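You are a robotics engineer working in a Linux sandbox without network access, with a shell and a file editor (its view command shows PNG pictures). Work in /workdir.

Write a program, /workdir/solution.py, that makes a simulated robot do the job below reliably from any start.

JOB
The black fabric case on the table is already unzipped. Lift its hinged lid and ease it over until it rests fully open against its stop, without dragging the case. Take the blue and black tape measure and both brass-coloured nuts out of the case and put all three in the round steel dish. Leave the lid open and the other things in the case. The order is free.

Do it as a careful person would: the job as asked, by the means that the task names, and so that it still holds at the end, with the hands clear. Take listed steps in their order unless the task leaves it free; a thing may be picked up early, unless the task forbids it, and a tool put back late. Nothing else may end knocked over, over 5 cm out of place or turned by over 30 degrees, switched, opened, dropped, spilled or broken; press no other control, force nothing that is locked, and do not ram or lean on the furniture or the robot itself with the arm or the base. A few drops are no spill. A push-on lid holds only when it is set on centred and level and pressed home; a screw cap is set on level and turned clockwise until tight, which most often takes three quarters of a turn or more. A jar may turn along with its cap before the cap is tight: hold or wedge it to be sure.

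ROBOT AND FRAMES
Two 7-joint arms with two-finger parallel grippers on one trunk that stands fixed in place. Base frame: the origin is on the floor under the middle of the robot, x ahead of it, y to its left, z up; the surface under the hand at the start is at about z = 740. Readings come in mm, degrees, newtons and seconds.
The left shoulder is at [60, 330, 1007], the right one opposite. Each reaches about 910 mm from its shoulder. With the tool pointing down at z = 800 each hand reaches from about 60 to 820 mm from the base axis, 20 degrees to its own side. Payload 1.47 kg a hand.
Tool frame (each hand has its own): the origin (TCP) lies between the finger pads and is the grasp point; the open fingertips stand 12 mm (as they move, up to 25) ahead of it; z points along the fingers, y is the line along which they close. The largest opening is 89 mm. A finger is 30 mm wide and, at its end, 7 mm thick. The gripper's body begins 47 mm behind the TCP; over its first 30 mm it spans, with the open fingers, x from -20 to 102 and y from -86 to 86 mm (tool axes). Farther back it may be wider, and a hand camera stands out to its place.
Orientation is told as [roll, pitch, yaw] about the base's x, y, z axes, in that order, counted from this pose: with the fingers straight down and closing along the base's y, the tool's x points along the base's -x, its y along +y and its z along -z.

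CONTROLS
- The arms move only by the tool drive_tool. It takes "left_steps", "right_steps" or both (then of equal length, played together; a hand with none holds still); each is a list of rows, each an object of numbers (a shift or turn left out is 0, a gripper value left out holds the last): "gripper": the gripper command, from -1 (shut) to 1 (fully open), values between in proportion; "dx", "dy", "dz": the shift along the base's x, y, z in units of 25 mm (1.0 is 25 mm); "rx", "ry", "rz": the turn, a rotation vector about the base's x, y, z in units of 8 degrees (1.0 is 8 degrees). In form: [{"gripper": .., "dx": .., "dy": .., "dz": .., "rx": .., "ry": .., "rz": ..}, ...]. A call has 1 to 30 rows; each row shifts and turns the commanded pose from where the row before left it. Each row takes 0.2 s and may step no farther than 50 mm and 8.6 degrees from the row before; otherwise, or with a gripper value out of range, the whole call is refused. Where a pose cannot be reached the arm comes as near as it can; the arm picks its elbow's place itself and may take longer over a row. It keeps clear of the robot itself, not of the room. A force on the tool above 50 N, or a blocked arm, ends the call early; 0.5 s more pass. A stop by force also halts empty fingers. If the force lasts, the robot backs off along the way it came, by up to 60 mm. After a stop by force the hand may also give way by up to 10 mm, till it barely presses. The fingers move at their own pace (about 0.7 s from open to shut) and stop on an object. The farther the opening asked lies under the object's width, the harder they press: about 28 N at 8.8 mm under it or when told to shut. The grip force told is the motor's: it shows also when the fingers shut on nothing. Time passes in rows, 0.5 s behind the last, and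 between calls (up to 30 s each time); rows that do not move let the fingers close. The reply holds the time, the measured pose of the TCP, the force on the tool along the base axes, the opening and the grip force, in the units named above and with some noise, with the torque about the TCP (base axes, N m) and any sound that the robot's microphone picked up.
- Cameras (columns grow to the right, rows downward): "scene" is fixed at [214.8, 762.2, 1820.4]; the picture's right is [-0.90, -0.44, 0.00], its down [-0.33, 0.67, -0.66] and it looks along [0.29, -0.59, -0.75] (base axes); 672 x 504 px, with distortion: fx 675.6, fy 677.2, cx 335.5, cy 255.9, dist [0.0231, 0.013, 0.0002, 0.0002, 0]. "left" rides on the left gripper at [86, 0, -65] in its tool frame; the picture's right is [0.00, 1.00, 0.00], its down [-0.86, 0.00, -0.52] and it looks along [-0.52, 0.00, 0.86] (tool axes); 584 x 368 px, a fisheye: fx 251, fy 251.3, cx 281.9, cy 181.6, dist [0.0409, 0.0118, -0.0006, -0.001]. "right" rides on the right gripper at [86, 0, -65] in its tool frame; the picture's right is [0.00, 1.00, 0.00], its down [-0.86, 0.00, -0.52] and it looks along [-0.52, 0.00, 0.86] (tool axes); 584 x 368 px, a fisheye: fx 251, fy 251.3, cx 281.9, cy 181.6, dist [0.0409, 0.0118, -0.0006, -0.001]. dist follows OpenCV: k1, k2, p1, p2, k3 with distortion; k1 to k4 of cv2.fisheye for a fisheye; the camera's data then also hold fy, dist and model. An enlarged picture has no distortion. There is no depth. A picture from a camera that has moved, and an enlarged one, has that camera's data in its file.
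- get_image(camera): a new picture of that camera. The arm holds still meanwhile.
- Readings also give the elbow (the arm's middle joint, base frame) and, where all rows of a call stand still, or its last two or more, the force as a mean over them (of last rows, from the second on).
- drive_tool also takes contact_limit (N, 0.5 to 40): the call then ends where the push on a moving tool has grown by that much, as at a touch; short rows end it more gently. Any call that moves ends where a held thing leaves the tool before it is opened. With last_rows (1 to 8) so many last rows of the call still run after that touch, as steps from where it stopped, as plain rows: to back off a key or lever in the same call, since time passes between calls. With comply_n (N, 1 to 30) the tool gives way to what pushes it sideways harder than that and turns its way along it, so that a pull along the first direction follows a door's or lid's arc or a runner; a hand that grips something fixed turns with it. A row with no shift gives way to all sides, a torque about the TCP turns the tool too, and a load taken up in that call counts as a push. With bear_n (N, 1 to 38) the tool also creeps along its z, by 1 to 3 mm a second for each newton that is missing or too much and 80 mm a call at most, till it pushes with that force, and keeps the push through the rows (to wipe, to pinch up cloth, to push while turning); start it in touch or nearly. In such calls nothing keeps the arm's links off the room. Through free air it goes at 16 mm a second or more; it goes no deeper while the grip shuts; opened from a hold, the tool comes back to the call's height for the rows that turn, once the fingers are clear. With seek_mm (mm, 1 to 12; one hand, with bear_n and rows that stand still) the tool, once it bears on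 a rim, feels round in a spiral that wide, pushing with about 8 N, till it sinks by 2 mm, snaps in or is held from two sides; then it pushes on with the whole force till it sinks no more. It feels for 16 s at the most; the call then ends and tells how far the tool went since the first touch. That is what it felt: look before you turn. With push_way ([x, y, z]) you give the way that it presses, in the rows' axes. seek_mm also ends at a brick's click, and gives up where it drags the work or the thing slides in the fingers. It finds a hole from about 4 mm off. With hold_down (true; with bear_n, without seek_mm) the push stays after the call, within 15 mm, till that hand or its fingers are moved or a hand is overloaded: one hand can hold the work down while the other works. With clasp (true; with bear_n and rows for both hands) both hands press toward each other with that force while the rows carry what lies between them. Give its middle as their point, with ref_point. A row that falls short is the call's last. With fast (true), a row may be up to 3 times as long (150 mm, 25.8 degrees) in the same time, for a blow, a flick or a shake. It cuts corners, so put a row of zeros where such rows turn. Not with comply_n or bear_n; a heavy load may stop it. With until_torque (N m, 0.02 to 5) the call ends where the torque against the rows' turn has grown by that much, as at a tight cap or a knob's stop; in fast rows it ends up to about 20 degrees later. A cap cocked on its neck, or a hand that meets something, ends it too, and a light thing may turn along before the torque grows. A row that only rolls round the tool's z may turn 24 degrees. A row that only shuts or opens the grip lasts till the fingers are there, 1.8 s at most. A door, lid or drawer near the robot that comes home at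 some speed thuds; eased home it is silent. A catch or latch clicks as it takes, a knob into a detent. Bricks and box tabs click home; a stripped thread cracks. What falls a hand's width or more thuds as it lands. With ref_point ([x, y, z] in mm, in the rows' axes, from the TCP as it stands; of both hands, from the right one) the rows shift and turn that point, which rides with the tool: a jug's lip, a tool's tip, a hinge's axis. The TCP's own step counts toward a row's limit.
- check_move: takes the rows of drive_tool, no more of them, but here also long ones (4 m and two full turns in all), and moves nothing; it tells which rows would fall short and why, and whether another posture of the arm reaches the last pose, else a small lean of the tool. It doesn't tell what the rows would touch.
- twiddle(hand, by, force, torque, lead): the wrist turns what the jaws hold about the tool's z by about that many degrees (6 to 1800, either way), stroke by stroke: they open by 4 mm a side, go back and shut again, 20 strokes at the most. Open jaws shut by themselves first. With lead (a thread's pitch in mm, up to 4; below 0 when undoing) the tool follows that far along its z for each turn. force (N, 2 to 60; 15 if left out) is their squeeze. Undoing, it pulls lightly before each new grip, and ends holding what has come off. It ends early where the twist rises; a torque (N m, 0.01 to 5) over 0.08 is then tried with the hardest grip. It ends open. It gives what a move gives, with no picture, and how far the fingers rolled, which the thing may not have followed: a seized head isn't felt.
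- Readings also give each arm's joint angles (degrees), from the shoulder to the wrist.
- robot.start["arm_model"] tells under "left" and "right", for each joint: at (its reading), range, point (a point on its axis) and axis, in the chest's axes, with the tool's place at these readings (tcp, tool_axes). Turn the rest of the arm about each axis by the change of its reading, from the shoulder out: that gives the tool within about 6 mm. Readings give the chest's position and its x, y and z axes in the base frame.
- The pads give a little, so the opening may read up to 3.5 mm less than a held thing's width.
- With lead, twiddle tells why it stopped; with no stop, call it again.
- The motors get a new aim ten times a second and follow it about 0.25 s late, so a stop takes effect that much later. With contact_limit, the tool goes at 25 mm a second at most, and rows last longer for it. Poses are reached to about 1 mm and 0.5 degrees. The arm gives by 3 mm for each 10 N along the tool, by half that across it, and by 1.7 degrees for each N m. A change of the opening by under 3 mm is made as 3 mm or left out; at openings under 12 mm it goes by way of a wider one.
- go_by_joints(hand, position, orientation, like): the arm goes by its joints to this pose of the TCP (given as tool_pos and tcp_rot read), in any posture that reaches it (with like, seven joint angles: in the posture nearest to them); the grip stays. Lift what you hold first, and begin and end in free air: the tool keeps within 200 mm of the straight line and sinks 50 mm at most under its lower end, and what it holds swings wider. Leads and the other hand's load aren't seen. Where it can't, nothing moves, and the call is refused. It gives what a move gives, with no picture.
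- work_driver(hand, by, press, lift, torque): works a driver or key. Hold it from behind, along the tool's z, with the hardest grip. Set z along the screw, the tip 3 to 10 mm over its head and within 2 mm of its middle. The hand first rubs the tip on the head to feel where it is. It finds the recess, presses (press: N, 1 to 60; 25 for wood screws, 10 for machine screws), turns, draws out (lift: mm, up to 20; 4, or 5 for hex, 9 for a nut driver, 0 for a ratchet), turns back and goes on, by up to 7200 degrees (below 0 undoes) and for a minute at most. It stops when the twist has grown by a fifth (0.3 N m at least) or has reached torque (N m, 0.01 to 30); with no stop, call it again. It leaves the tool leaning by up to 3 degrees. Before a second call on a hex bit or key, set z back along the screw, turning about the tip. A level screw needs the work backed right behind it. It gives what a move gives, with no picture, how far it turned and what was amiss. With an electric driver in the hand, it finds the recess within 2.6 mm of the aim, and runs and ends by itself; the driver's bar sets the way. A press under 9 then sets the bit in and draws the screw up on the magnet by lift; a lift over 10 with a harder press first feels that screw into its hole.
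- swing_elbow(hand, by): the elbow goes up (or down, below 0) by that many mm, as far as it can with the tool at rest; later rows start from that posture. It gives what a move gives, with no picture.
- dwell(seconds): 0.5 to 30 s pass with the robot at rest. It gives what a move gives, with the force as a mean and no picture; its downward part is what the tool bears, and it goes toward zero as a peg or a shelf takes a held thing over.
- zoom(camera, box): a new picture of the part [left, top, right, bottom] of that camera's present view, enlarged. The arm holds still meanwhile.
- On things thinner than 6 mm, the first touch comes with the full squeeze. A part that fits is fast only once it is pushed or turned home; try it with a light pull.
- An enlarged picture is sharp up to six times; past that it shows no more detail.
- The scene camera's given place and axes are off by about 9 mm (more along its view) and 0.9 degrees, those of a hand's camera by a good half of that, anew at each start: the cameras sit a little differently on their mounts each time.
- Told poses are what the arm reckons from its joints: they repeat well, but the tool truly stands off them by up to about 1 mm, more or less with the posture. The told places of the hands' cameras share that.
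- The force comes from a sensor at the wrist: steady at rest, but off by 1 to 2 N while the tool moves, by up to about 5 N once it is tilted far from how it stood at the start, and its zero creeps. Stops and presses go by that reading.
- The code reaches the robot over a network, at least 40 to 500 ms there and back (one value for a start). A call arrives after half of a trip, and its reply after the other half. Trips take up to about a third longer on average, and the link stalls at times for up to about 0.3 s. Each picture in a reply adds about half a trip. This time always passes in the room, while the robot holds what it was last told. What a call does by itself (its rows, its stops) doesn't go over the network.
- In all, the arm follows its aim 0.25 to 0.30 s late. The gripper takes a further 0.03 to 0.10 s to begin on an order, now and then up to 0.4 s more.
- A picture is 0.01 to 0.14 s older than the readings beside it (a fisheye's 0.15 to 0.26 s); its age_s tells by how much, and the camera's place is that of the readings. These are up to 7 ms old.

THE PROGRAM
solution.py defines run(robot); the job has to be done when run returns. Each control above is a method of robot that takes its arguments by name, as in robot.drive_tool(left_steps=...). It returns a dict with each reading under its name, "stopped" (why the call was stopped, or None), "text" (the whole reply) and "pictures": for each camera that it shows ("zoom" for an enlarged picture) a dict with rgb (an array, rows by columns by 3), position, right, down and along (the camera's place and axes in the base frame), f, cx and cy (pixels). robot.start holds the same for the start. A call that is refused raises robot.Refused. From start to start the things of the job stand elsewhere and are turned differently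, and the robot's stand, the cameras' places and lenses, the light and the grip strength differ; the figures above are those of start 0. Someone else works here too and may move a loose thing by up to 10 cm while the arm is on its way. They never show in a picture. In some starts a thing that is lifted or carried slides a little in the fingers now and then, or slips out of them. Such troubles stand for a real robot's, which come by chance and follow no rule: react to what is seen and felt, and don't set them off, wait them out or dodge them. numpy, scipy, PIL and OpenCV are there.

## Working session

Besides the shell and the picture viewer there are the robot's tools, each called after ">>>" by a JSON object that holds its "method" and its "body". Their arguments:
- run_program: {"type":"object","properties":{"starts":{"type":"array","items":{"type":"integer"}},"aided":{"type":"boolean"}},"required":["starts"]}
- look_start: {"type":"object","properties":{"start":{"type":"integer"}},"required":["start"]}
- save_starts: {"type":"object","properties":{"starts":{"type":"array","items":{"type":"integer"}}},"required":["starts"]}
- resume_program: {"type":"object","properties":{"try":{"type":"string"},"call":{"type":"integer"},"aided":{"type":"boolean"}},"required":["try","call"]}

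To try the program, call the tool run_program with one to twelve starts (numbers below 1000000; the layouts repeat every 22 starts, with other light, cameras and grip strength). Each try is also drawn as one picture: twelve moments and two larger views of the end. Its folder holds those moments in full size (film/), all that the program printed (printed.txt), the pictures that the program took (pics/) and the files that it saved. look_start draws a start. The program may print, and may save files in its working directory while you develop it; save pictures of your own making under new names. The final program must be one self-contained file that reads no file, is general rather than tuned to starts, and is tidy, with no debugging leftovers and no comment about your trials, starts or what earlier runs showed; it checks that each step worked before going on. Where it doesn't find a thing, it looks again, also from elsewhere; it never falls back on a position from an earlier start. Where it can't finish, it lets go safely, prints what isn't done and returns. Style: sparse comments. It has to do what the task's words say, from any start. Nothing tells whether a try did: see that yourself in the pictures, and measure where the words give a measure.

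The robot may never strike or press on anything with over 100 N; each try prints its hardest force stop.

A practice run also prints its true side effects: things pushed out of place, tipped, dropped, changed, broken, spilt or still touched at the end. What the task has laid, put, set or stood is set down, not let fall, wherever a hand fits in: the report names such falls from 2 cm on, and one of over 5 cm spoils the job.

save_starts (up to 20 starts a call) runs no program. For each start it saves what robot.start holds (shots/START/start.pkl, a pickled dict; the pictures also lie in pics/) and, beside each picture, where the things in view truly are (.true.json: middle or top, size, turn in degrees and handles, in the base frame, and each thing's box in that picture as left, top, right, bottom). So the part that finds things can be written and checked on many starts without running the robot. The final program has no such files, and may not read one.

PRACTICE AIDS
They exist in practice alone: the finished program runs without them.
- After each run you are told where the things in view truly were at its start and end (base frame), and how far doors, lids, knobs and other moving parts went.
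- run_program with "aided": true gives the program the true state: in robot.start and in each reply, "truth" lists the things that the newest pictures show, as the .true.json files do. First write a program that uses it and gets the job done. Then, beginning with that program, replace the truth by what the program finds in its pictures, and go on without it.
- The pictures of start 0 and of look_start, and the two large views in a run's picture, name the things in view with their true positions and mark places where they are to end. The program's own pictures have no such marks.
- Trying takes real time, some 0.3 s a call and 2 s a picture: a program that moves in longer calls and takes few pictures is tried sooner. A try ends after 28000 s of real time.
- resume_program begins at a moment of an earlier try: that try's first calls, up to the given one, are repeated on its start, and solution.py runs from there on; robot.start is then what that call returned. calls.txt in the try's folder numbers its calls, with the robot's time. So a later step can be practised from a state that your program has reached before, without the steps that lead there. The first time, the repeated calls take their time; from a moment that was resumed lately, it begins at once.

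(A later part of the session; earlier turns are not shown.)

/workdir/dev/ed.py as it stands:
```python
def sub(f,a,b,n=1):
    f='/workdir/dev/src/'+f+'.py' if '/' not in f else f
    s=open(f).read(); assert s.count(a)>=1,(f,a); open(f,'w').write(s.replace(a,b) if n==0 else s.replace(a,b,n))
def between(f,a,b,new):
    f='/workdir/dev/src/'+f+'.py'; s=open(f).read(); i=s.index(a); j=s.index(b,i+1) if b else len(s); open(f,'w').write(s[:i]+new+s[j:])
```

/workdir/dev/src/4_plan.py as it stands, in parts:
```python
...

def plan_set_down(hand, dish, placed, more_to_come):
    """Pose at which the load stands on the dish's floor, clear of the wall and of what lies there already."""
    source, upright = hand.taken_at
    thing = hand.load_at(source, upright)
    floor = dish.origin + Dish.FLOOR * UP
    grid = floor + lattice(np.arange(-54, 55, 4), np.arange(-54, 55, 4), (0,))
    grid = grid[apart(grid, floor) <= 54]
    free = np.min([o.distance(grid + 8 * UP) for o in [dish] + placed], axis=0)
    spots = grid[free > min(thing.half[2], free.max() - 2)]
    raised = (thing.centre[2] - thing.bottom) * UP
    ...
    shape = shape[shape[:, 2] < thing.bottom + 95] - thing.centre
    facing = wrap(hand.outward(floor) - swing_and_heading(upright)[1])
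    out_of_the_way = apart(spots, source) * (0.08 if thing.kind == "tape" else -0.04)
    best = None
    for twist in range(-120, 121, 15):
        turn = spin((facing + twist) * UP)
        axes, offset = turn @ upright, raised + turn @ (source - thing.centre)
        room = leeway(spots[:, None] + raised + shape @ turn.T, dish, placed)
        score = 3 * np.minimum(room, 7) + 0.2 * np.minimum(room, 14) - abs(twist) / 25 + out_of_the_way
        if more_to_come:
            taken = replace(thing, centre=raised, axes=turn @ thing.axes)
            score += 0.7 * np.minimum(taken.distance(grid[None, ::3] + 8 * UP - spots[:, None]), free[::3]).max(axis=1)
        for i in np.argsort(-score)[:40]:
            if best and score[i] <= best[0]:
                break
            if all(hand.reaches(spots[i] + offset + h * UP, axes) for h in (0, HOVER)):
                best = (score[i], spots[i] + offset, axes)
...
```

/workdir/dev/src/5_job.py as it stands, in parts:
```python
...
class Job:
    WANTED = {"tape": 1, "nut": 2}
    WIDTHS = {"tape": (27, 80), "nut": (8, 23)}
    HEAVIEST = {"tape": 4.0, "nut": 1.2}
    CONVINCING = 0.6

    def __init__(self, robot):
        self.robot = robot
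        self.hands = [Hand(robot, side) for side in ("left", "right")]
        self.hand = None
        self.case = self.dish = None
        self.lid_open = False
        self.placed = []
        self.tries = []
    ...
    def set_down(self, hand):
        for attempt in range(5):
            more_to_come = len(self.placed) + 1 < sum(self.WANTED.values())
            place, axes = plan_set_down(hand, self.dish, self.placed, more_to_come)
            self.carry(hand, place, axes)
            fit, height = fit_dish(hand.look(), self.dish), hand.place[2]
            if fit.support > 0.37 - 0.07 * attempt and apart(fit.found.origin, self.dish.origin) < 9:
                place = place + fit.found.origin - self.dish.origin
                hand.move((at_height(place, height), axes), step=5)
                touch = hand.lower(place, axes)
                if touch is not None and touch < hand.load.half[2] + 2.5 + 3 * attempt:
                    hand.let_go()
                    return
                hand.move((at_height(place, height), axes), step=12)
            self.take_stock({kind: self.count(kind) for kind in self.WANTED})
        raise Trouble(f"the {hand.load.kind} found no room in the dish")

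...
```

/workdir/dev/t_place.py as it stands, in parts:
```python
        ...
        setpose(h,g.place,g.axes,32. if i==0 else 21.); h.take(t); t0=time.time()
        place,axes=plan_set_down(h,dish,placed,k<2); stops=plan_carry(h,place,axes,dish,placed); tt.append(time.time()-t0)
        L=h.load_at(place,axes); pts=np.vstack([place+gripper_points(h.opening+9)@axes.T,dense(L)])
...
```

```bash
cd /workdir/dev; python3 - <<'P'
from ed import *
sub('4_plan','''def plan_set_down(hand, dish, placed, more_to_come):
    """Pose at which the load stands on the dish's floor, clear of the wall and of what lies there already."""''','''def plan_set_down(hand, dish, placed, more_to_come, margin):
    """Pose at which the load stands on the dish's floor, `margin` clear of the wall and of what lies there already."""''')
sub('4_plan','''score = 3 * np.minimum(room, 7) + 0.2 * np.minimum(room, 14) - abs(twist) / 25 + out_of_the_way''','''score = 3 * np.minimum(room, margin) + 0.2 * np.minimum(room, 2 * margin) - abs(twist) / 25 + out_of_the_way''')
sub('5_job','''        for attempt in range(5):
            more_to_come = len(self.placed) + 1 < sum(self.WANTED.values())
            place, axes = plan_set_down(hand, self.dish, self.placed, more_to_come)''','''        for attempt in range(5):
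            more_to_come = len(self.placed) + 1 < sum(self.WANTED.values())
            margin = self.MARGINS[hand.load.kind] + 5 * attempt
            place, axes = plan_set_down(hand, self.dish, self.placed, more_to_come, margin)''')
sub('5_job','''    CONVINCING = 0.6
''','''    MARGINS = {"tape": 9, "nut": 7}
    CONVINCING = 0.6
''')
sub('/workdir/dev/t_place.py','placed,k<2)','placed,k<2,9 if i==0 else 7)')
P
python3 t_place.py | tail -26
```

```text
0 [48, 23, 10] [40, 33, 6, 9] [40, 32, 4, 6, 3]
1 [48, 25, 8] [40, 42, 6, 8] [40, 31, 6, 7, 8]
2 [48, 23, 9] [40, 32, 7, 7] [40, 38, 3, 9, 2]
3 [48, 24, 8] [40, 38, 6, 9] [40, 33, 5, 7, 2]
4 [48, 23, 10] [40, 34, 6, 10] [40, 30, 5, 7, 3]
5 [48, 23, 9] [40, 33, 7, 10] [40, 35, 3, 7, 2]
6 [48, 23, 10] [40, 34, 6, 10] [40, 30, 5, 7, 3]
7 [48, 24, 8] [40, 32, 7, 9] [40, 35, 7, 9, 3]
8 [48, 24, 9] [40, 38, 9, 11] [40, 33, 5, 7, 2]
9 [48, 25, 8] [40, 34, 5, 8] [40, 35, 5, 7, 3]
10 [48, 23, 10] [40, 34, 5, 10] [40, 30, 5, 7, 3]
11 [48, 24, 8] [40, 33, 4, 7] [40, 32, 7, 8, 5]
12 [48, 25, 8] [40, 34, 5, 8] [40, 35, 5, 7, 3]
13 [48, 25, 8] [40, 42, 5, 7] [40, 32, 7, 11, 8]
14 [48, 23, 10] [40, 33, 6, 10] [40, 42, 5, 5, 3]
15 [48, 26, 8] [40, 32, 8, 8] [40, 35, 6, 9, 6]
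16 [48, 24, 9] [40, 33, 5, 7] [40, 39, 6, 8, 5]
17 [48, 23, 9] [40, 32, 7, 8] [40, 34, 8, 6, 2]
18 [48, 24, 8] [40, 35, 5, 7] [40, 33, 6, 7, 7]
19 [48, 23, 9] [40, 35, 7, 10] [40, 34, 5, 8, 3]
20 [48, 23, 9] [40, 35, 7, 10] [40, 30, 5, 8, 2]
21 [48, 24, 8] [40, 32, 5, 7] [40, 38, 6, 10, 6]
[48.  22.8  7.6 40.1 31.6  4.4  6.5 40.1 30.1  3.4  5.5  1.6]
[48.  23.9  8.7 40.1 34.6  6.   8.5 40.1 34.   5.3  7.5  3.9]
[48.  26.1 10.  40.1 42.   9.4 10.8 40.1 42.4  7.9 10.8  8.4]
0.6137406826019287
```

```bash
cd /workdir/dev; python3 - <<'P'
from ed import *
sub('5_job','''            margin = self.MARGINS[hand.load.kind] + 5 * attempt
            place, axes = plan_set_down(hand, self.dish, self.placed, more_to_come, margin)''','''            place, axes = plan_set_down(hand, self.dish, self.placed, more_to_come, margin=7 + 5 * attempt)''')
sub('5_job','''    MARGINS = {"tape": 9, "nut": 7}
''','')
sub('/workdir/dev/t_place.py','9 if i==0 else 7','7')
P
python3 t_place.py | tail -4; ./build.sh rec.py; cat sl.sh tl.sh lg.sh; ./lg.sh 018_start56 1 100 | grep -n -E "FAULT|TRUTH parts|SAY" | head -40
```

```text
[48.  24.2  5.7 40.1 31.6  4.4  6.5 40.1 27.9  4.8  6.5  2.4]
[48.  26.2  6.8 40.1 34.9  6.1  8.6 40.1 34.3  6.2  8.5  5.3]
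[48.  28.4  8.8 40.1 42.   9.4 11.1 40.1 42.4  8.5 10.8 13.4]
0.6105356216430664
1651 lines
#!/bin/bash
grep "TRUTH \(axle\|kit\|spoke\|magnet\)\|SAY\|^.slide_free\] \|plan_slide\|plan_press\|plan_grasp\|lower\|pick_up-lift" ../runs/$1/log.txt | grep -v TOUCH | sed 's/  */ /g; s/ [0-9.]*s$//; s/ q\[.*//; s/\] \[[^]]*\] F/] F/' | cut -c1-110 | awk '/FAULT/{on=1} on'
#!/bin/bash
grep "TRUTH \(axle\|tape\|parts\|zip\)\|SAY\|^.slide_free\] \|plan_slide\|plan_press\|plan_grasp\|plan_set\|lower\|PIC" ../runs/$1/log.txt | grep -v TOUCH | sed 's/  */ /g; s/ [0-9.]*s$//; s/ q\[.*//; s/\] \[[^]]*\] F/] F/' | cut -c1-100 | awk -v a="$2" -v b="$3" '/^ PIC /{n=$2; pic=$0; next} n>=a && n<=b {if(pic!="")print pic; pic=""; print}'
#!/bin/bash
# lg.sh run from to
grep -v "TRUTH \(kit\|spoke\|magnet\|zip\)" /workdir/runs/$1/log.txt | sed 's/  */ /g; s/ [0-9.]*s$//; s/; the commanded pose.*//; s/\(search_dish \[\[[^]]*\], [0-9.]*\]\).*/\1/' | cut -c1-170 | awk -v a="$2" -v b="$3" '/^ PIC /{n=$2} n>=a && n<=b'
3: TRUTH parts dish [366.0, 28.0, 761.0] -18.0 0 [740.0, 782.0]
92:SAY FAULT out3 [420. 88. 740.]
97:SAY the nut slipped out of the fingers
140:SAY FAULT out2 [599. 143. 740.]
145:SAY the nut slipped out of the fingers
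170:SAY FAULT wall [775. 71. 740.]
175:SAY the nut slipped out of the fingers
217:SAY FAULT corner [667. 51. 740.]
222:SAY the nut slipped out of the fingers
310:SAY the nut is not where it was
340:SAY the fingers did not close on the nut alone
359:SAY the nut is not where it was
391: TRUTH parts dish [381.0, 29.0, 761.0] 5.0 0 [740.0, 782.0]
475:SAY Done: the lid is open and all three things are in the dish.
```

>>> {"method": "run_program", "body": {"starts": [52,55,58,59,60,61,62,63,64,65], "aided": true}}

```text
start 52: the program ran to its end; ended at 214 s after 127 calls; force stops 0; side effects: none; picture: runs/019_start52/film.png
truly, at the start (base frame, mm): case lid middle [776.0, 98.0, 845.0], turned to 49.6 degrees (shut 0.0, open 170.0); tape measure middle [785.0, 139.0, 776.0], turned 10.0 degrees; parts dish middle [509.0, 107.0, 761.0], turned 96.0 degrees; axle nut middle [755.0, 176.0, 748.0], turned -90.0 degrees; axle nut middle [761.0, 100.0, 748.0], turned -70.0 degrees; plus key middle [616.0, 346.0, 785.0], slid to -0.0 (shut 0.0, open 2.0); power key middle [603.0, 344.0, 771.0], slid to -0.0 (shut 0.0, open 2.0); minus key middle [590.0, 342.0, 757.0], slid to -0.0 (shut 0.0, open 2.0); handlebar display middle [633.0, 319.0, 767.0], turned -90.0 degrees
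truly, at the end (base frame, mm): case lid middle [806.0, -40.0, 774.0], turned to 170.0 degrees (shut 0.0, open 170.0); tape measure middle [499.0, 84.0, 787.0], turned -26.0 degrees; parts dish middle [509.0, 107.0, 761.0], turned 96.0 degrees; axle nut middle [537.0, 119.0, 759.0], turned -58.0 degrees; axle nut middle [506.0, 148.0, 759.0], turned -148.0 degrees; plus key middle [616.0, 346.0, 785.0], slid to -0.0 (shut 0.0, open 2.0); power key middle [603.0, 344.0, 771.0], slid to -0.0 (shut 0.0, open 2.0); minus key middle [590.0, 342.0, 757.0], slid to -0.0 (shut 0.0, open 2.0); display lead middle [623.0, 439.0, 752.0]; handlebar display middle [633.0, 319.0, 767.0], turned -90.0 degrees
truly, parts that move: case lid turns from 0 (shut) to 170 (open) degrees: 49.6 at the start, 49.6 to 170 on the way, 170 at the end; plus key slides from 0 (shut) to 2 (open) mm: -0 at the start, -0 to -0 on the way, -0 at the end; power key slides from 0 (shut) to 2 (open) mm: -0 at the start, -0 to -0 on the way, -0 at the end; minus key slides from 0 (shut) to 2 (open) mm: -0 at the start, -0 to -0 on the way, -0 at the end; left clamp screw turns from 0 (shut) to 360 (open) degrees: 0 at the start, 0 to 0 on the way, 0 at the end; throttle grip turns from 0 (shut) to 65 (open) degrees: -0 at the start, -0 to -0 on the way, -0 at the end; right clamp screw turns from 0 (shut) to 360 (open) degrees: -0 at the start, -0 to -0 on the way, -0 at the end; zip slider slides from 0 (shut) to 197 (open) mm: 197 at the start, 197 to 197 on the way, 197 at the end
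Done: the lid is open and all three things are in the dish.

start 55: the program ran to its end; ended at 244 s after 128 calls; force stops 0; side effects: none; picture: runs/019_start55/film.png
truly, at the start (base frame, mm): case lid middle [726.0, 99.0, 845.0], turned to 49.6 degrees (shut 0.0, open 170.0); tape measure middle [735.0, 140.0, 776.0], turned 10.0 degrees; parts dish middle [348.0, 226.0, 761.0], turned 73.0 degrees; axle nut middle [705.0, 176.0, 748.0], turned -90.0 degrees; axle nut middle [711.0, 101.0, 748.0], turned -70.0 degrees; plus key middle [566.0, 346.0, 785.0], slid to -0.0 (shut 0.0, open 2.0); power key middle [553.0, 344.0, 771.0], slid to -0.0 (shut 0.0, open 2.0); minus key middle [540.0, 343.0, 757.0], slid to -0.0 (shut 0.0, open 2.0); handlebar display middle [583.0, 319.0, 767.0], turned -90.0 degrees; display lead middle [573.0, 439.0, 752.0]
truly, at the end (base frame, mm): case lid middle [756.0, -39.0, 774.0], turned to 170.0 degrees (shut 0.0, open 170.0); tape measure middle [343.0, 252.0, 787.0], turned 11.0 degrees; parts dish middle [348.0, 226.0, 761.0], turned 73.0 degrees; axle nut middle [333.0, 194.0, 759.0], turned -21.0 degrees; axle nut middle [372.0, 207.0, 759.0], turned -95.0 degrees; plus key middle [566.0, 346.0, 785.0], slid to -0.0 (shut 0.0, open 2.0); power key middle [553.0, 344.0, 771.0], slid to -0.0 (shut 0.0, open 2.0); minus key middle [540.0, 343.0, 757.0], slid to -0.0 (shut 0.0, open 2.0); display lead middle [573.0, 439.0, 752.0]; handlebar display middle [583.0, 319.0, 767.0], turned -90.0 degrees; throttle grip middle [654.0, 431.0, 760.0], turned to -0.0 degrees (shut 0.0, open 65.0)
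truly, parts that move: case lid turns from 0 (shut) to 170 (open) degrees: 49.6 at the start, 49.6 to 170 on the way, 170 at the end; plus key slides from 0 (shut) to 2 (open) mm: -0 at the start, -0 to -0 on the way, -0 at the end; power key slides from 0 (shut) to 2 (open) mm: -0 at the start, -0 to -0 on the way, -0 at the end; minus key slides from 0 (shut) to 2 (open) mm: -0 at the start, -0 to -0 on the way, -0 at the end; right clamp screw turns from 0 (shut) to 360 (open) degrees: -0 at the start, -0 to -0 on the way, -0 at the end; zip slider slides from 0 (shut) to 197 (open) mm: 197 at the start, 197 to 197 on the way, 197 at the end; right clamp band turns from 0 (shut) to 15 (open) degrees: 0 at the start, 0 to 0 on the way, 0 at the end; throttle grip turns from 0 (shut) to 65 (open) degrees: -0 at the start, -0 to -0 on the way, -0 at the end
Done: the lid is open and all three things are in the dish.

start 58: the program ran to its end; ended at 205 s after 127 calls; force stops 0; side effects: none; picture: runs/019_start58/film.png
truly, at the start (base frame, mm): case lid middle [776.0, 98.0, 845.0], turned to 49.6 degrees (shut 0.0, open 170.0); tape measure middle [785.0, 139.0, 776.0], turned 10.0 degrees; parts dish middle [397.0, 80.0, 761.0], turned 47.0 degrees; axle nut middle [755.0, 176.0, 748.0], turned -90.0 degrees; axle nut middle [761.0, 100.0, 748.0], turned -70.0 degrees; plus key middle [616.0, 346.0, 785.0], slid to -0.0 (shut 0.0, open 2.0); power key middle [603.0, 344.0, 771.0], slid to -0.0 (shut 0.0, open 2.0); minus key middle [590.0, 342.0, 757.0], slid to -0.0 (shut 0.0, open 2.0); handlebar display middle [633.0, 319.0, 767.0], turned -90.0 degrees; display lead middle [623.0, 439.0, 752.0]
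truly, at the end (base frame, mm): case lid middle [806.0, -40.0, 774.0], turned to 170.0 degrees (shut 0.0, open 170.0); tape measure middle [379.0, 62.0, 787.0], turned -36.0 degrees; parts dish middle [397.0, 80.0, 761.0], turned 47.0 degrees; axle nut middle [425.0, 90.0, 759.0], turned -51.0 degrees; axle nut middle [391.0, 123.0, 759.0], turned -119.0 degrees; plus key middle [616.0, 346.0, 785.0], slid to -0.0 (shut 0.0, open 2.0); power key middle [603.0, 344.0, 771.0], slid to -0.0 (shut 0.0, open 2.0); minus key middle [590.0, 342.0, 757.0], slid to -0.0 (shut 0.0, open 2.0); display lead middle [623.0, 439.0, 752.0]; handlebar display middle [633.0, 319.0, 767.0], turned -90.0 degrees
truly, parts that move: case lid turns from 0 (shut) to 170 (open) degrees: 49.6 at the start, 49.6 to 170 on the way, 170 at the end; plus key slides from 0 (shut) to 2 (open) mm: -0 at the start, -0 to -0 on the way, -0 at the end; power key slides from 0 (shut) to 2 (open) mm: -0 at the start, -0 to -0 on the way, -0 at the end; minus key slides from 0 (shut) to 2 (open) mm: -0 at the start, -0 to -0 on the way, -0 at the end; right clamp screw turns from 0 (shut) to 360 (open) degrees: -0 at the start, -0 to -0 on the way, -0 at the end; zip slider slides from 0 (shut) to 197 (open) mm: 197 at the start, 197 to 197 on the way, 197 at the end; right clamp band turns from 0 (shut) to 15 (open) degrees: 0 at the start, 0 to 0 on the way, 0 at the end; left clamp screw turns from 0 (shut) to 360 (open) degrees: 0 at the start, 0 to 0 on the way, 0 at the end
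Done: the lid is open and all three things are in the dish.

start 59: the program ran to its end; ended at 235 s after 139 calls; force stops 0; side effects: none; picture: runs/019_start59/film.png
truly, at the start (base frame, mm): case lid middle [726.0, 98.0, 845.0], turned to 49.6 degrees (shut 0.0, open 170.0); tape measure middle [735.0, 139.0, 776.0], turned 10.0 degrees; parts dish middle [375.0, 130.0, 761.0], turned 46.0 degrees; axle nut middle [705.0, 176.0, 748.0], turned -90.0 degrees; axle nut middle [711.0, 100.0, 748.0], turned -70.0 degrees; plus key middle [566.0, 346.0, 785.0], slid to -0.0 (shut 0.0, open 2.0); handlebar display middle [583.0, 319.0, 767.0], turned -90.0 degrees; display lead middle [573.0, 439.0, 752.0]; kit hex key middle [640.0, 121.0, 745.0], turned -70.0 degrees
truly, at the end (base frame, mm): case lid middle [756.0, -40.0, 774.0], turned to 170.0 degrees (shut 0.0, open 170.0); tape measure middle [362.0, 107.0, 787.0], turned -33.0 degrees; parts dish middle [375.0, 130.0, 761.0], turned 46.0 degrees; axle nut middle [370.0, 165.0, 759.0], turned -138.0 degrees; axle nut middle [404.0, 140.0, 759.0], turned -47.0 degrees; plus key middle [566.0, 346.0, 785.0], slid to -0.0 (shut 0.0, open 2.0); power key middle [553.0, 344.0, 771.0], slid to -0.0 (shut 0.0, open 2.0); minus key middle [540.0, 342.0, 757.0], slid to -0.0 (shut 0.0, open 2.0); display lead middle [573.0, 439.0, 752.0]; handlebar display middle [583.0, 319.0, 767.0], turned -90.0 degrees; throttle grip middle [655.0, 431.0, 760.0], turned to -0.0 degrees (shut 0.0, open 65.0)
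truly, parts that move: case lid turns from 0 (shut) to 170 (open) degrees: 49.6 at the start, 49.6 to 170 on the way, 170 at the end; plus key slides from 0 (shut) to 2 (open) mm: -0 at the start, -0 to -0 on the way, -0 at the end; minus key slides from 0 (shut) to 2 (open) mm: -0 at the start, -0 to -0 on the way, -0 at the end; power key slides from 0 (shut) to 2 (open) mm: -0 at the start, -0 to -0 on the way, -0 at the end; right clamp screw turns from 0 (shut) to 360 (open) degrees: -0 at the start, -0 to -0 on the way, -0 at the end; zip slider slides from 0 (shut) to 197 (open) mm: 197 at the start, 197 to 197 on the way, 197 at the end; right clamp band turns from 0 (shut) to 15 (open) degrees: 0 at the start, 0 to 0 on the way, 0 at the end; throttle grip turns from 0 (shut) to 65 (open) degrees: -0 at the start, -0 to -0 on the way, -0 at the end
the nut is not where it was
Done: the lid is open and all three things are in the dish.

start 60: the program ran to its end; ended at 206 s after 127 calls; force stops 0; side effects: none; picture: runs/019_start60/film.png
truly, at the start (base frame, mm): case lid middle [776.0, 98.0, 845.0], turned to 49.6 degrees (shut 0.0, open 170.0); tape measure middle [785.0, 139.0, 776.0], turned 10.0 degrees; parts dish middle [516.0, 115.0, 761.0], turned 3.0 degrees; axle nut middle [755.0, 176.0, 748.0], turned -90.0 degrees; axle nut middle [761.0, 100.0, 748.0], turned -70.0 degrees
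truly, at the end (base frame, mm): case lid middle [806.0, -40.0, 774.0], turned to 170.0 degrees (shut 0.0, open 170.0); tape measure middle [505.0, 93.0, 787.0], turned -25.0 degrees; parts dish middle [516.0, 115.0, 761.0], turned 3.0 degrees; axle nut middle [506.0, 151.0, 759.0], turned -162.0 degrees; axle nut middle [546.0, 130.0, 759.0], turned -160.0 degrees; plus key middle [616.0, 346.0, 785.0], slid to -0.0 (shut 0.0, open 2.0); power key middle [603.0, 344.0, 771.0], slid to -0.0 (shut 0.0, open 2.0); minus key middle [590.0, 342.0, 757.0], slid to -0.0 (shut 0.0, open 2.0); display lead middle [623.0, 439.0, 752.0]; handlebar display middle [633.0, 319.0, 767.0], turned -90.0 degrees
truly, parts that move: case lid turns from 0 (shut) to 170 (open) degrees: 49.6 at the start, 49.6 to 170 on the way, 170 at the end; plus key slides from 0 (shut) to 2 (open) mm: -0 at the start, -0 to -0 on the way, -0 at the end; power key slides from 0 (shut) to 2 (open) mm: -0 at the start, -0 to -0 on the way, -0 at the end; minus key slides from 0 (shut) to 2 (open) mm: -0 at the start, -0 to -0 on the way, -0 at the end; right clamp screw turns from 0 (shut) to 360 (open) degrees: -0 at the start, -0 to -0 on the way, -0 at the end; left clamp screw turns from 0 (shut) to 360 (open) degrees: 0 at the start, 0 to 0 on the way, 0 at the end; zip slider slides from 0 (shut) to 197 (open) mm: 197 at the start, 197 to 197 on the way, 197 at the end; right clamp band turns from 0 (shut) to 15 (open) degrees: 0 at the start, 0 to 0 on the way, 0 at the end
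Done: the lid is open and all three things are in the dish.

start 61: the program ran to its end; ended at 232 s after 144 calls; force stops 0; side effects: none; picture: runs/019_start61/film.png
truly, at the start (base frame, mm): case lid middle [776.0, 99.0, 845.0], turned to 49.6 degrees (shut 0.0, open 170.0); tape measure middle [785.0, 140.0, 776.0], turned 10.0 degrees; parts dish middle [411.0, 24.0, 761.0], turned 103.0 degrees; axle nut middle [755.0, 176.0, 748.0], turned -90.0 degrees; axle nut middle [761.0, 101.0, 748.0], turned -70.0 degrees
truly, at the end (base frame, mm): case lid middle [806.0, -40.0, 774.0], turned to 170.0 degrees (shut 0.0, open 170.0); tape measure middle [394.0, 6.0, 787.0], turned -41.0 degrees; parts dish middle [411.0, 24.0, 761.0], turned 103.0 degrees; axle nut middle [439.0, 34.0, 759.0], turned -55.0 degrees; axle nut middle [410.0, 66.0, 759.0], turned 176.0 degrees; plus key middle [616.0, 346.0, 785.0], slid to -0.0 (shut 0.0, open 2.0); power key middle [603.0, 344.0, 771.0], slid to -0.0 (shut 0.0, open 2.0); minus key middle [590.0, 343.0, 757.0], slid to -0.0 (shut 0.0, open 2.0); display lead middle [623.0, 439.0, 752.0]; handlebar display middle [633.0, 319.0, 767.0], turned -90.0 degrees
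truly, parts that move: case lid turns from 0 (shut) to 170 (open) degrees: 49.6 at the start, 49.6 to 170 on the way, 170 at the end; minus key slides from 0 (shut) to 2 (open) mm: -0 at the start, -0 to -0 on the way, -0 at the end; power key slides from 0 (shut) to 2 (open) mm: -0 at the start, -0 to -0 on the way, -0 at the end; plus key slides from 0 (shut) to 2 (open) mm: -0 at the start, -0 to -0 on the way, -0 at the end; right clamp screw turns from 0 (shut) to 360 (open) degrees: -0 at the start, -0 to -0 on the way, -0 at the end; zip slider slides from 0 (shut) to 197 (open) mm: 197 at the start, 197 to 197 on the way, 197 at the end; right clamp band turns from 0 (shut) to 15 (open) degrees: 0 at the start, 0 to 0 on the way, 0 at the end; left clamp screw turns from 0 (shut) to 360 (open) degrees: 0 at the start, 0 to 0 on the way, 0 at the end
the nut slipped out of the fingers
Done: the lid is open and all three things are in the dish.

start 62: the program ran to its end; ended at 227 s after 127 calls; force stops 0; side effects: none; picture: runs/019_start62/film.png
truly, at the start (base frame, mm): case lid middle [726.0, 98.0, 845.0], turned to 49.6 degrees (shut 0.0, open 170.0); tape measure middle [735.0, 139.0, 776.0], turned 10.0 degrees; parts dish middle [269.0, -75.0, 761.0], turned 74.0 degrees; axle nut middle [705.0, 176.0, 748.0], turned -90.0 degrees; axle nut middle [711.0, 100.0, 748.0], turned -70.0 degrees; plus key middle [566.0, 346.0, 785.0], slid to -0.0 (shut 0.0, open 2.0)
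truly, at the end (base frame, mm): case lid middle [756.0, -40.0, 774.0], turned to 170.0 degrees (shut 0.0, open 170.0); tape measure middle [243.0, -81.0, 787.0], turned -78.0 degrees; parts dish middle [269.0, -75.0, 761.0], turned 74.0 degrees; axle nut middle [294.0, -89.0, 759.0], turned -108.0 degrees; axle nut middle [294.0, -47.0, 759.0], turned 176.0 degrees; plus key middle [566.0, 346.0, 785.0], slid to -0.0 (shut 0.0, open 2.0); power key middle [553.0, 344.0, 771.0], slid to -0.0 (shut 0.0, open 2.0); minus key middle [540.0, 342.0, 757.0], slid to -0.0 (shut 0.0, open 2.0); display lead middle [573.0, 439.0, 752.0]; handlebar display middle [583.0, 319.0, 767.0], turned -90.0 degrees; throttle grip middle [655.0, 431.0, 760.0], turned to -0.0 degrees (shut 0.0, open 65.0)
truly, parts that move: case lid turns from 0 (shut) to 170 (open) degrees: 49.6 at the start, 49.6 to 170 on the way, 170 at the end; plus key slides from 0 (shut) to 2 (open) mm: -0 at the start, -0 to -0 on the way, -0 at the end; power key slides from 0 (shut) to 2 (open) mm: -0 at the start, -0 to -0 on the way, -0 at the end; minus key slides from 0 (shut) to 2 (open) mm: -0 at the start, -0 to -0 on the way, -0 at the end; throttle grip turns from 0 (shut) to 65 (open) degrees: -0 at the start, -0 to -0 on the way, -0 at the end; zip slider slides from 0 (shut) to 197 (open) mm: 197 at the start, 197 to 197 on the way, 197 at the end; right clamp screw turns from 0 (shut) to 360 (open) degrees: -0 at the start, -0 to -0 on the way, -0 at the end; right clamp band turns from 0 (shut) to 15 (open) degrees: 0 at the start, 0 to 0 on the way, 0 at the end
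Done: the lid is open and all three things are in the dish.

start 63: the program ran to its end; ended at 223 s after 138 calls; force stops 0; side effects: none; picture: runs/019_start63/film.png
truly, at the start (base frame, mm): case lid middle [776.0, 99.0, 845.0], turned to 49.6 degrees (shut 0.0, open 170.0); tape measure middle [785.0, 140.0, 776.0], turned 10.0 degrees; parts dish middle [352.0, 20.0, 761.0], turned 72.0 degrees; axle nut middle [755.0, 176.0, 748.0], turned -90.0 degrees; axle nut middle [761.0, 101.0, 748.0], turned -70.0 degrees
truly, at the end (base frame, mm): case lid middle [806.0, -40.0, 774.0], turned to 170.0 degrees (shut 0.0, open 170.0); tape measure middle [328.0, 13.0, 787.0], turned -76.0 degrees; parts dish middle [352.0, 20.0, 761.0], turned 72.0 degrees; axle nut middle [380.0, 10.0, 759.0], turned -109.0 degrees; axle nut middle [372.0, 52.0, 759.0], turned 177.0 degrees; plus key middle [616.0, 346.0, 785.0], slid to -0.0 (shut 0.0, open 2.0); power key middle [603.0, 344.0, 771.0], slid to -0.0 (shut 0.0, open 2.0); minus key middle [590.0, 343.0, 757.0], slid to -0.0 (shut 0.0, open 2.0); display lead middle [623.0, 439.0, 752.0]; handlebar display middle [633.0, 319.0, 767.0], turned -90.0 degrees
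truly, parts that move: case lid turns from 0 (shut) to 170 (open) degrees: 49.6 at the start, 49.6 to 170 on the way, 170 at the end; zip slider slides from 0 (shut) to 197 (open) mm: 197 at the start, 197 to 197 on the way, 197 at the end; right clamp screw turns from 0 (shut) to 360 (open) degrees: -0 at the start, -0 to -0 on the way, -0 at the end; plus key slides from 0 (shut) to 2 (open) mm: -0 at the start, -0 to -0 on the way, -0 at the end; right clamp band turns from 0 (shut) to 15 (open) degrees: 0 at the start, 0 to 0 on the way, 0 at the end; power key slides from 0 (shut) to 2 (open) mm: -0 at the start, -0 to -0 on the way, -0 at the end; minus key slides from 0 (shut) to 2 (open) mm: -0 at the start, -0 to -0 on the way, -0 at the end; left clamp screw turns from 0 (shut) to 360 (open) degrees: 0 at the start, 0 to 0 on the way, 0 at the end
the nut is not where it was
Done: the lid is open and all three things are in the dish.

start 64: the program ran to its end; ended at 77 s after 28 calls; force stops 0; side effects: none; picture: runs/019_start64/film.png
truly, at the start (base frame, mm): case lid middle [726.0, 49.0, 845.0], turned to 49.6 degrees (shut 0.0, open 170.0); tape measure middle [735.0, 90.0, 776.0], turned 10.0 degrees; parts dish middle [282.0, 72.0, 761.0], turned 45.0 degrees; axle nut middle [705.0, 126.0, 748.0], turned -90.0 degrees; axle nut middle [711.0, 51.0, 748.0], turned -70.0 degrees; plus key middle [566.0, 296.0, 785.0], slid to -0.0 (shut 0.0, open 2.0); power key middle [553.0, 294.0, 771.0], slid to -0.0 (shut 0.0, open 2.0); handlebar display middle [583.0, 269.0, 767.0], turned -90.0 degrees; minus key middle [540.0, 293.0, 757.0], slid to -0.0 (shut 0.0, open 2.0)
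truly, at the end (base frame, mm): case lid middle [756.0, -89.0, 774.0], turned to 170.0 degrees (shut 0.0, open 170.0); tape measure middle [735.0, 90.0, 776.0], turned 10.0 degrees; parts dish middle [282.0, 72.0, 761.0], turned 45.0 degrees; axle nut middle [705.0, 126.0, 748.0], turned -90.0 degrees; axle nut middle [711.0, 51.0, 748.0], turned -70.0 degrees; display lead middle [573.0, 389.0, 752.0]; plus key middle [566.0, 296.0, 785.0], slid to -0.0 (shut 0.0, open 2.0); power key middle [553.0, 294.0, 771.0], slid to -0.0 (shut 0.0, open 2.0); minus key middle [540.0, 293.0, 757.0], slid to -0.0 (shut 0.0, open 2.0); handlebar display middle [583.0, 269.0, 767.0], turned -90.0 degrees; cut-off brake middle [618.0, -358.0, 756.0], turned -90.0 degrees
truly, parts that move: case lid turns from 0 (shut) to 170 (open) degrees: 49.6 at the start, 49.6 to 170 on the way, 170 at the end; plus key slides from 0 (shut) to 2 (open) mm: -0 at the start, -0 to -0 on the way, -0 at the end; power key slides from 0 (shut) to 2 (open) mm: -0 at the start, -0 to -0 on the way, -0 at the end; minus key slides from 0 (shut) to 2 (open) mm: -0 at the start, -0 to -0 on the way, -0 at the end; right clamp screw turns from 0 (shut) to 360 (open) degrees: -0 at the start, -0 to -0 on the way, -0 at the end; zip slider slides from 0 (shut) to 197 (open) mm: 197 at the start, 197 to 197 on the way, 197 at the end; right clamp band turns from 0 (shut) to 15 (open) degrees: 0 at the start, 0 to 0 on the way, 0 at the end; left clamp screw turns from 0 (shut) to 360 (open) degrees: 0 at the start, 0 to 0 on the way, 0 at the end
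it found no way there; nothing moved
Not done: the lid is not open; 1 x tape not in the dish; 2 x nut not in the dish

start 65: the program ran to its end; ended at 231 s after 127 calls; force stops 0; side effects: none; picture: runs/019_start65/film.png
truly, at the start (base frame, mm): case lid middle [776.0, 98.0, 845.0], turned to 49.6 degrees (shut 0.0, open 170.0); tape measure middle [785.0, 139.0, 776.0], turned 10.0 degrees; parts dish middle [449.0, 283.0, 761.0], turned -97.0 degrees; axle nut middle [755.0, 176.0, 748.0], turned -90.0 degrees; axle nut middle [761.0, 100.0, 748.0], turned -70.0 degrees; plus key middle [616.0, 346.0, 785.0], slid to -0.0 (shut 0.0, open 2.0); power key middle [603.0, 344.0, 771.0], slid to -0.0 (shut 0.0, open 2.0); minus key middle [590.0, 342.0, 757.0], slid to -0.0 (shut 0.0, open 2.0); handlebar display middle [633.0, 319.0, 767.0], turned -90.0 degrees
truly, at the end (base frame, mm): case lid middle [806.0, -40.0, 774.0], turned to 170.0 degrees (shut 0.0, open 170.0); tape measure middle [443.0, 309.0, 787.0], turned 9.0 degrees; parts dish middle [449.0, 283.0, 761.0], turned -97.0 degrees; axle nut middle [473.0, 261.0, 759.0], turned -114.0 degrees; axle nut middle [434.0, 248.0, 759.0], turned 16.0 degrees; plus key middle [616.0, 346.0, 785.0], slid to -0.0 (shut 0.0, open 2.0); power key middle [603.0, 344.0, 771.0], slid to -0.0 (shut 0.0, open 2.0); minus key middle [590.0, 342.0, 757.0], slid to -0.0 (shut 0.0, open 2.0); display lead middle [623.0, 439.0, 752.0]; handlebar display middle [633.0, 319.0, 767.0], turned -90.0 degrees
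truly, parts that move: case lid turns from 0 (shut) to 170 (open) degrees: 49.6 at the start, 49.6 to 170 on the way, 170 at the end; plus key slides from 0 (shut) to 2 (open) mm: -0 at the start, -0 to -0 on the way, -0 at the end; power key slides from 0 (shut) to 2 (open) mm: -0 at the start, -0 to -0 on the way, -0 at the end; minus key slides from 0 (shut) to 2 (open) mm: -0 at the start, -0 to -0 on the way, -0 at the end; throttle grip turns from 0 (shut) to 65 (open) degrees: -0 at the start, -0 to -0 on the way, -0 at the end; left clamp screw turns from 0 (shut) to 360 (open) degrees: 0 at the start, 0 to 0 on the way, 0 at the end; zip slider slides from 0 (shut) to 197 (open) mm: 197 at the start, 197 to 197 on the way, 197 at the end; right clamp screw turns from 0 (shut) to 360 (open) degrees: -0 at the start, -0 to -0 on the way, -0 at the end
Done: the lid is open and all three things are in the dish.
```

```bash
cd /workdir/dev; ./lg.sh 019_start64 3 20; grep -n "go_by\|joint" ../runs/019_start64/calls.txt | head; tail -5 ../runs/019_start64/calls.txt | cut -c1-400; echo; grep -c "go_by" ../runs/01[6-9]*/calls.txt | grep -v ":0"
```

```text
 PIC 3 right swing_lid-look_at
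 track_case Fit([717.5, 91.2, 12.2, 47.7] s0.82)
[open_lid-swing_lid] t35.1 right [536.1, 110.6, 946.6] [39.4, 37.7, -141.3] F[0.1, 0.3, 0.1] w58.1 q[97.8, 55.0, 69.8]
 PIC 4 right open_lid-swing_lid
 track_case Fit([719.2, 88.1, 12.0, 48.4] s0.88)
[open_lid-swing_lid] t37.0 right [538.6, 106.7, 947.0] [39.3, 37.6, -141.4] F[-0.4, 0.2, -0.4] w58.1 q[98.3, 54.6, 69.5]
[open_lid-swing_lid] t41.6 right [614.5, 78.3, 898.7] [39.3, 37.6, -141.4] F[-0.3, 0.2, -0.1] w58.1 q[93.1, 45.5, 69.4]
 PIC 5 right open_lid-swing_lid
 track_case Fit([718.5, 89.5, 11.9, 48.5] s0.84)
[open_lid-swing_lid] t49.9 right [644.9, -69.4, 928.5] [-23.4, 42.8, 175.5] F[-1.1, -0.3, -0.5] w27.5 q[119.0, -10.6, 69.9]
[open_lid-swing_lid] t57.1 right [669.8, -184.3, 830.4] [-57.9, 28.3, 154.9] F[-0.6, -0.2, -0.3] w43.5 q[106.8, -39.0, 79.4]
[open_lid-swing_lid] t63.4 right [680.3, -237.7, 815.2] [-57.9, 28.3, 154.9] F[-0.3, 0.0, 0.0] w49.7 q[97.7, -42.5, 88.2]
[open_lid-swing_lid] t65.2 right [680.1, -237.6, 925.3] [-57.9, 28.2, 154.9] F[-0.5, 0.1, -0.1] w49.7 q[96.5, -45.2, 109.0]
[open_lid-swing_lid] t66.4 right [680.0, -237.6, 999.1] [-57.8, 28.2, 154.9] F[-0.1, -0.3, -0.4] w49.7 q[90.5, -48.9, 125.0]
[open_lid-swing_lid] t70.7 right [330.6, -469.2, 1061.0] [-0.5, 0.2, 152.5] F[-0.5, -0.1, 0.0] w88.8 q[108.4, -83.1, 149.9]
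SAY it found no way there; nothing moved
[withdraw] t71.5 right [330.1, -470.0, 1059.7] [0.0, -0.3, 152.6] F[0.1, 0.0, -0.1] w88.8 q[108.3, -83.1, 149.9]
[withdraw] t76.5 right [329.8, -470.5, 1059.7] [-0.2, -0.4, 152.7] F[-0.1, 0.0, 0.1] w88.8 q[130.8, 88.8, 25.9]
SAY Not done: the lid is not open; 1 x tape not in the dish; 2 x nut not in the dish
27:27 76.5 s go_by_joints
23 65.2 s drive_tool
24 66.4 s drive_tool
25 70.7 s drive_tool
26 71.5 s drive_tool
27 76.5 s go_by_joints

../runs/016_start40/calls.txt:1
../runs/016_start42/calls.txt:1
../runs/016_start48/calls.txt:1
../runs/016_start49/calls.txt:1
../runs/016_start50/calls.txt:1
../runs/017_start11/calls.txt:1
../runs/017_start18/calls.txt:1
../runs/017_start20/calls.txt:1
../runs/017_start5/calls.txt:1
../runs/018_start54/calls.txt:1
../runs/018_start55/calls.txt:1
../runs/019_start55/calls.txt:1
../runs/019_start59/calls.txt:1
../runs/019_start62/calls.txt:1
../runs/019_start64/calls.txt:1
```

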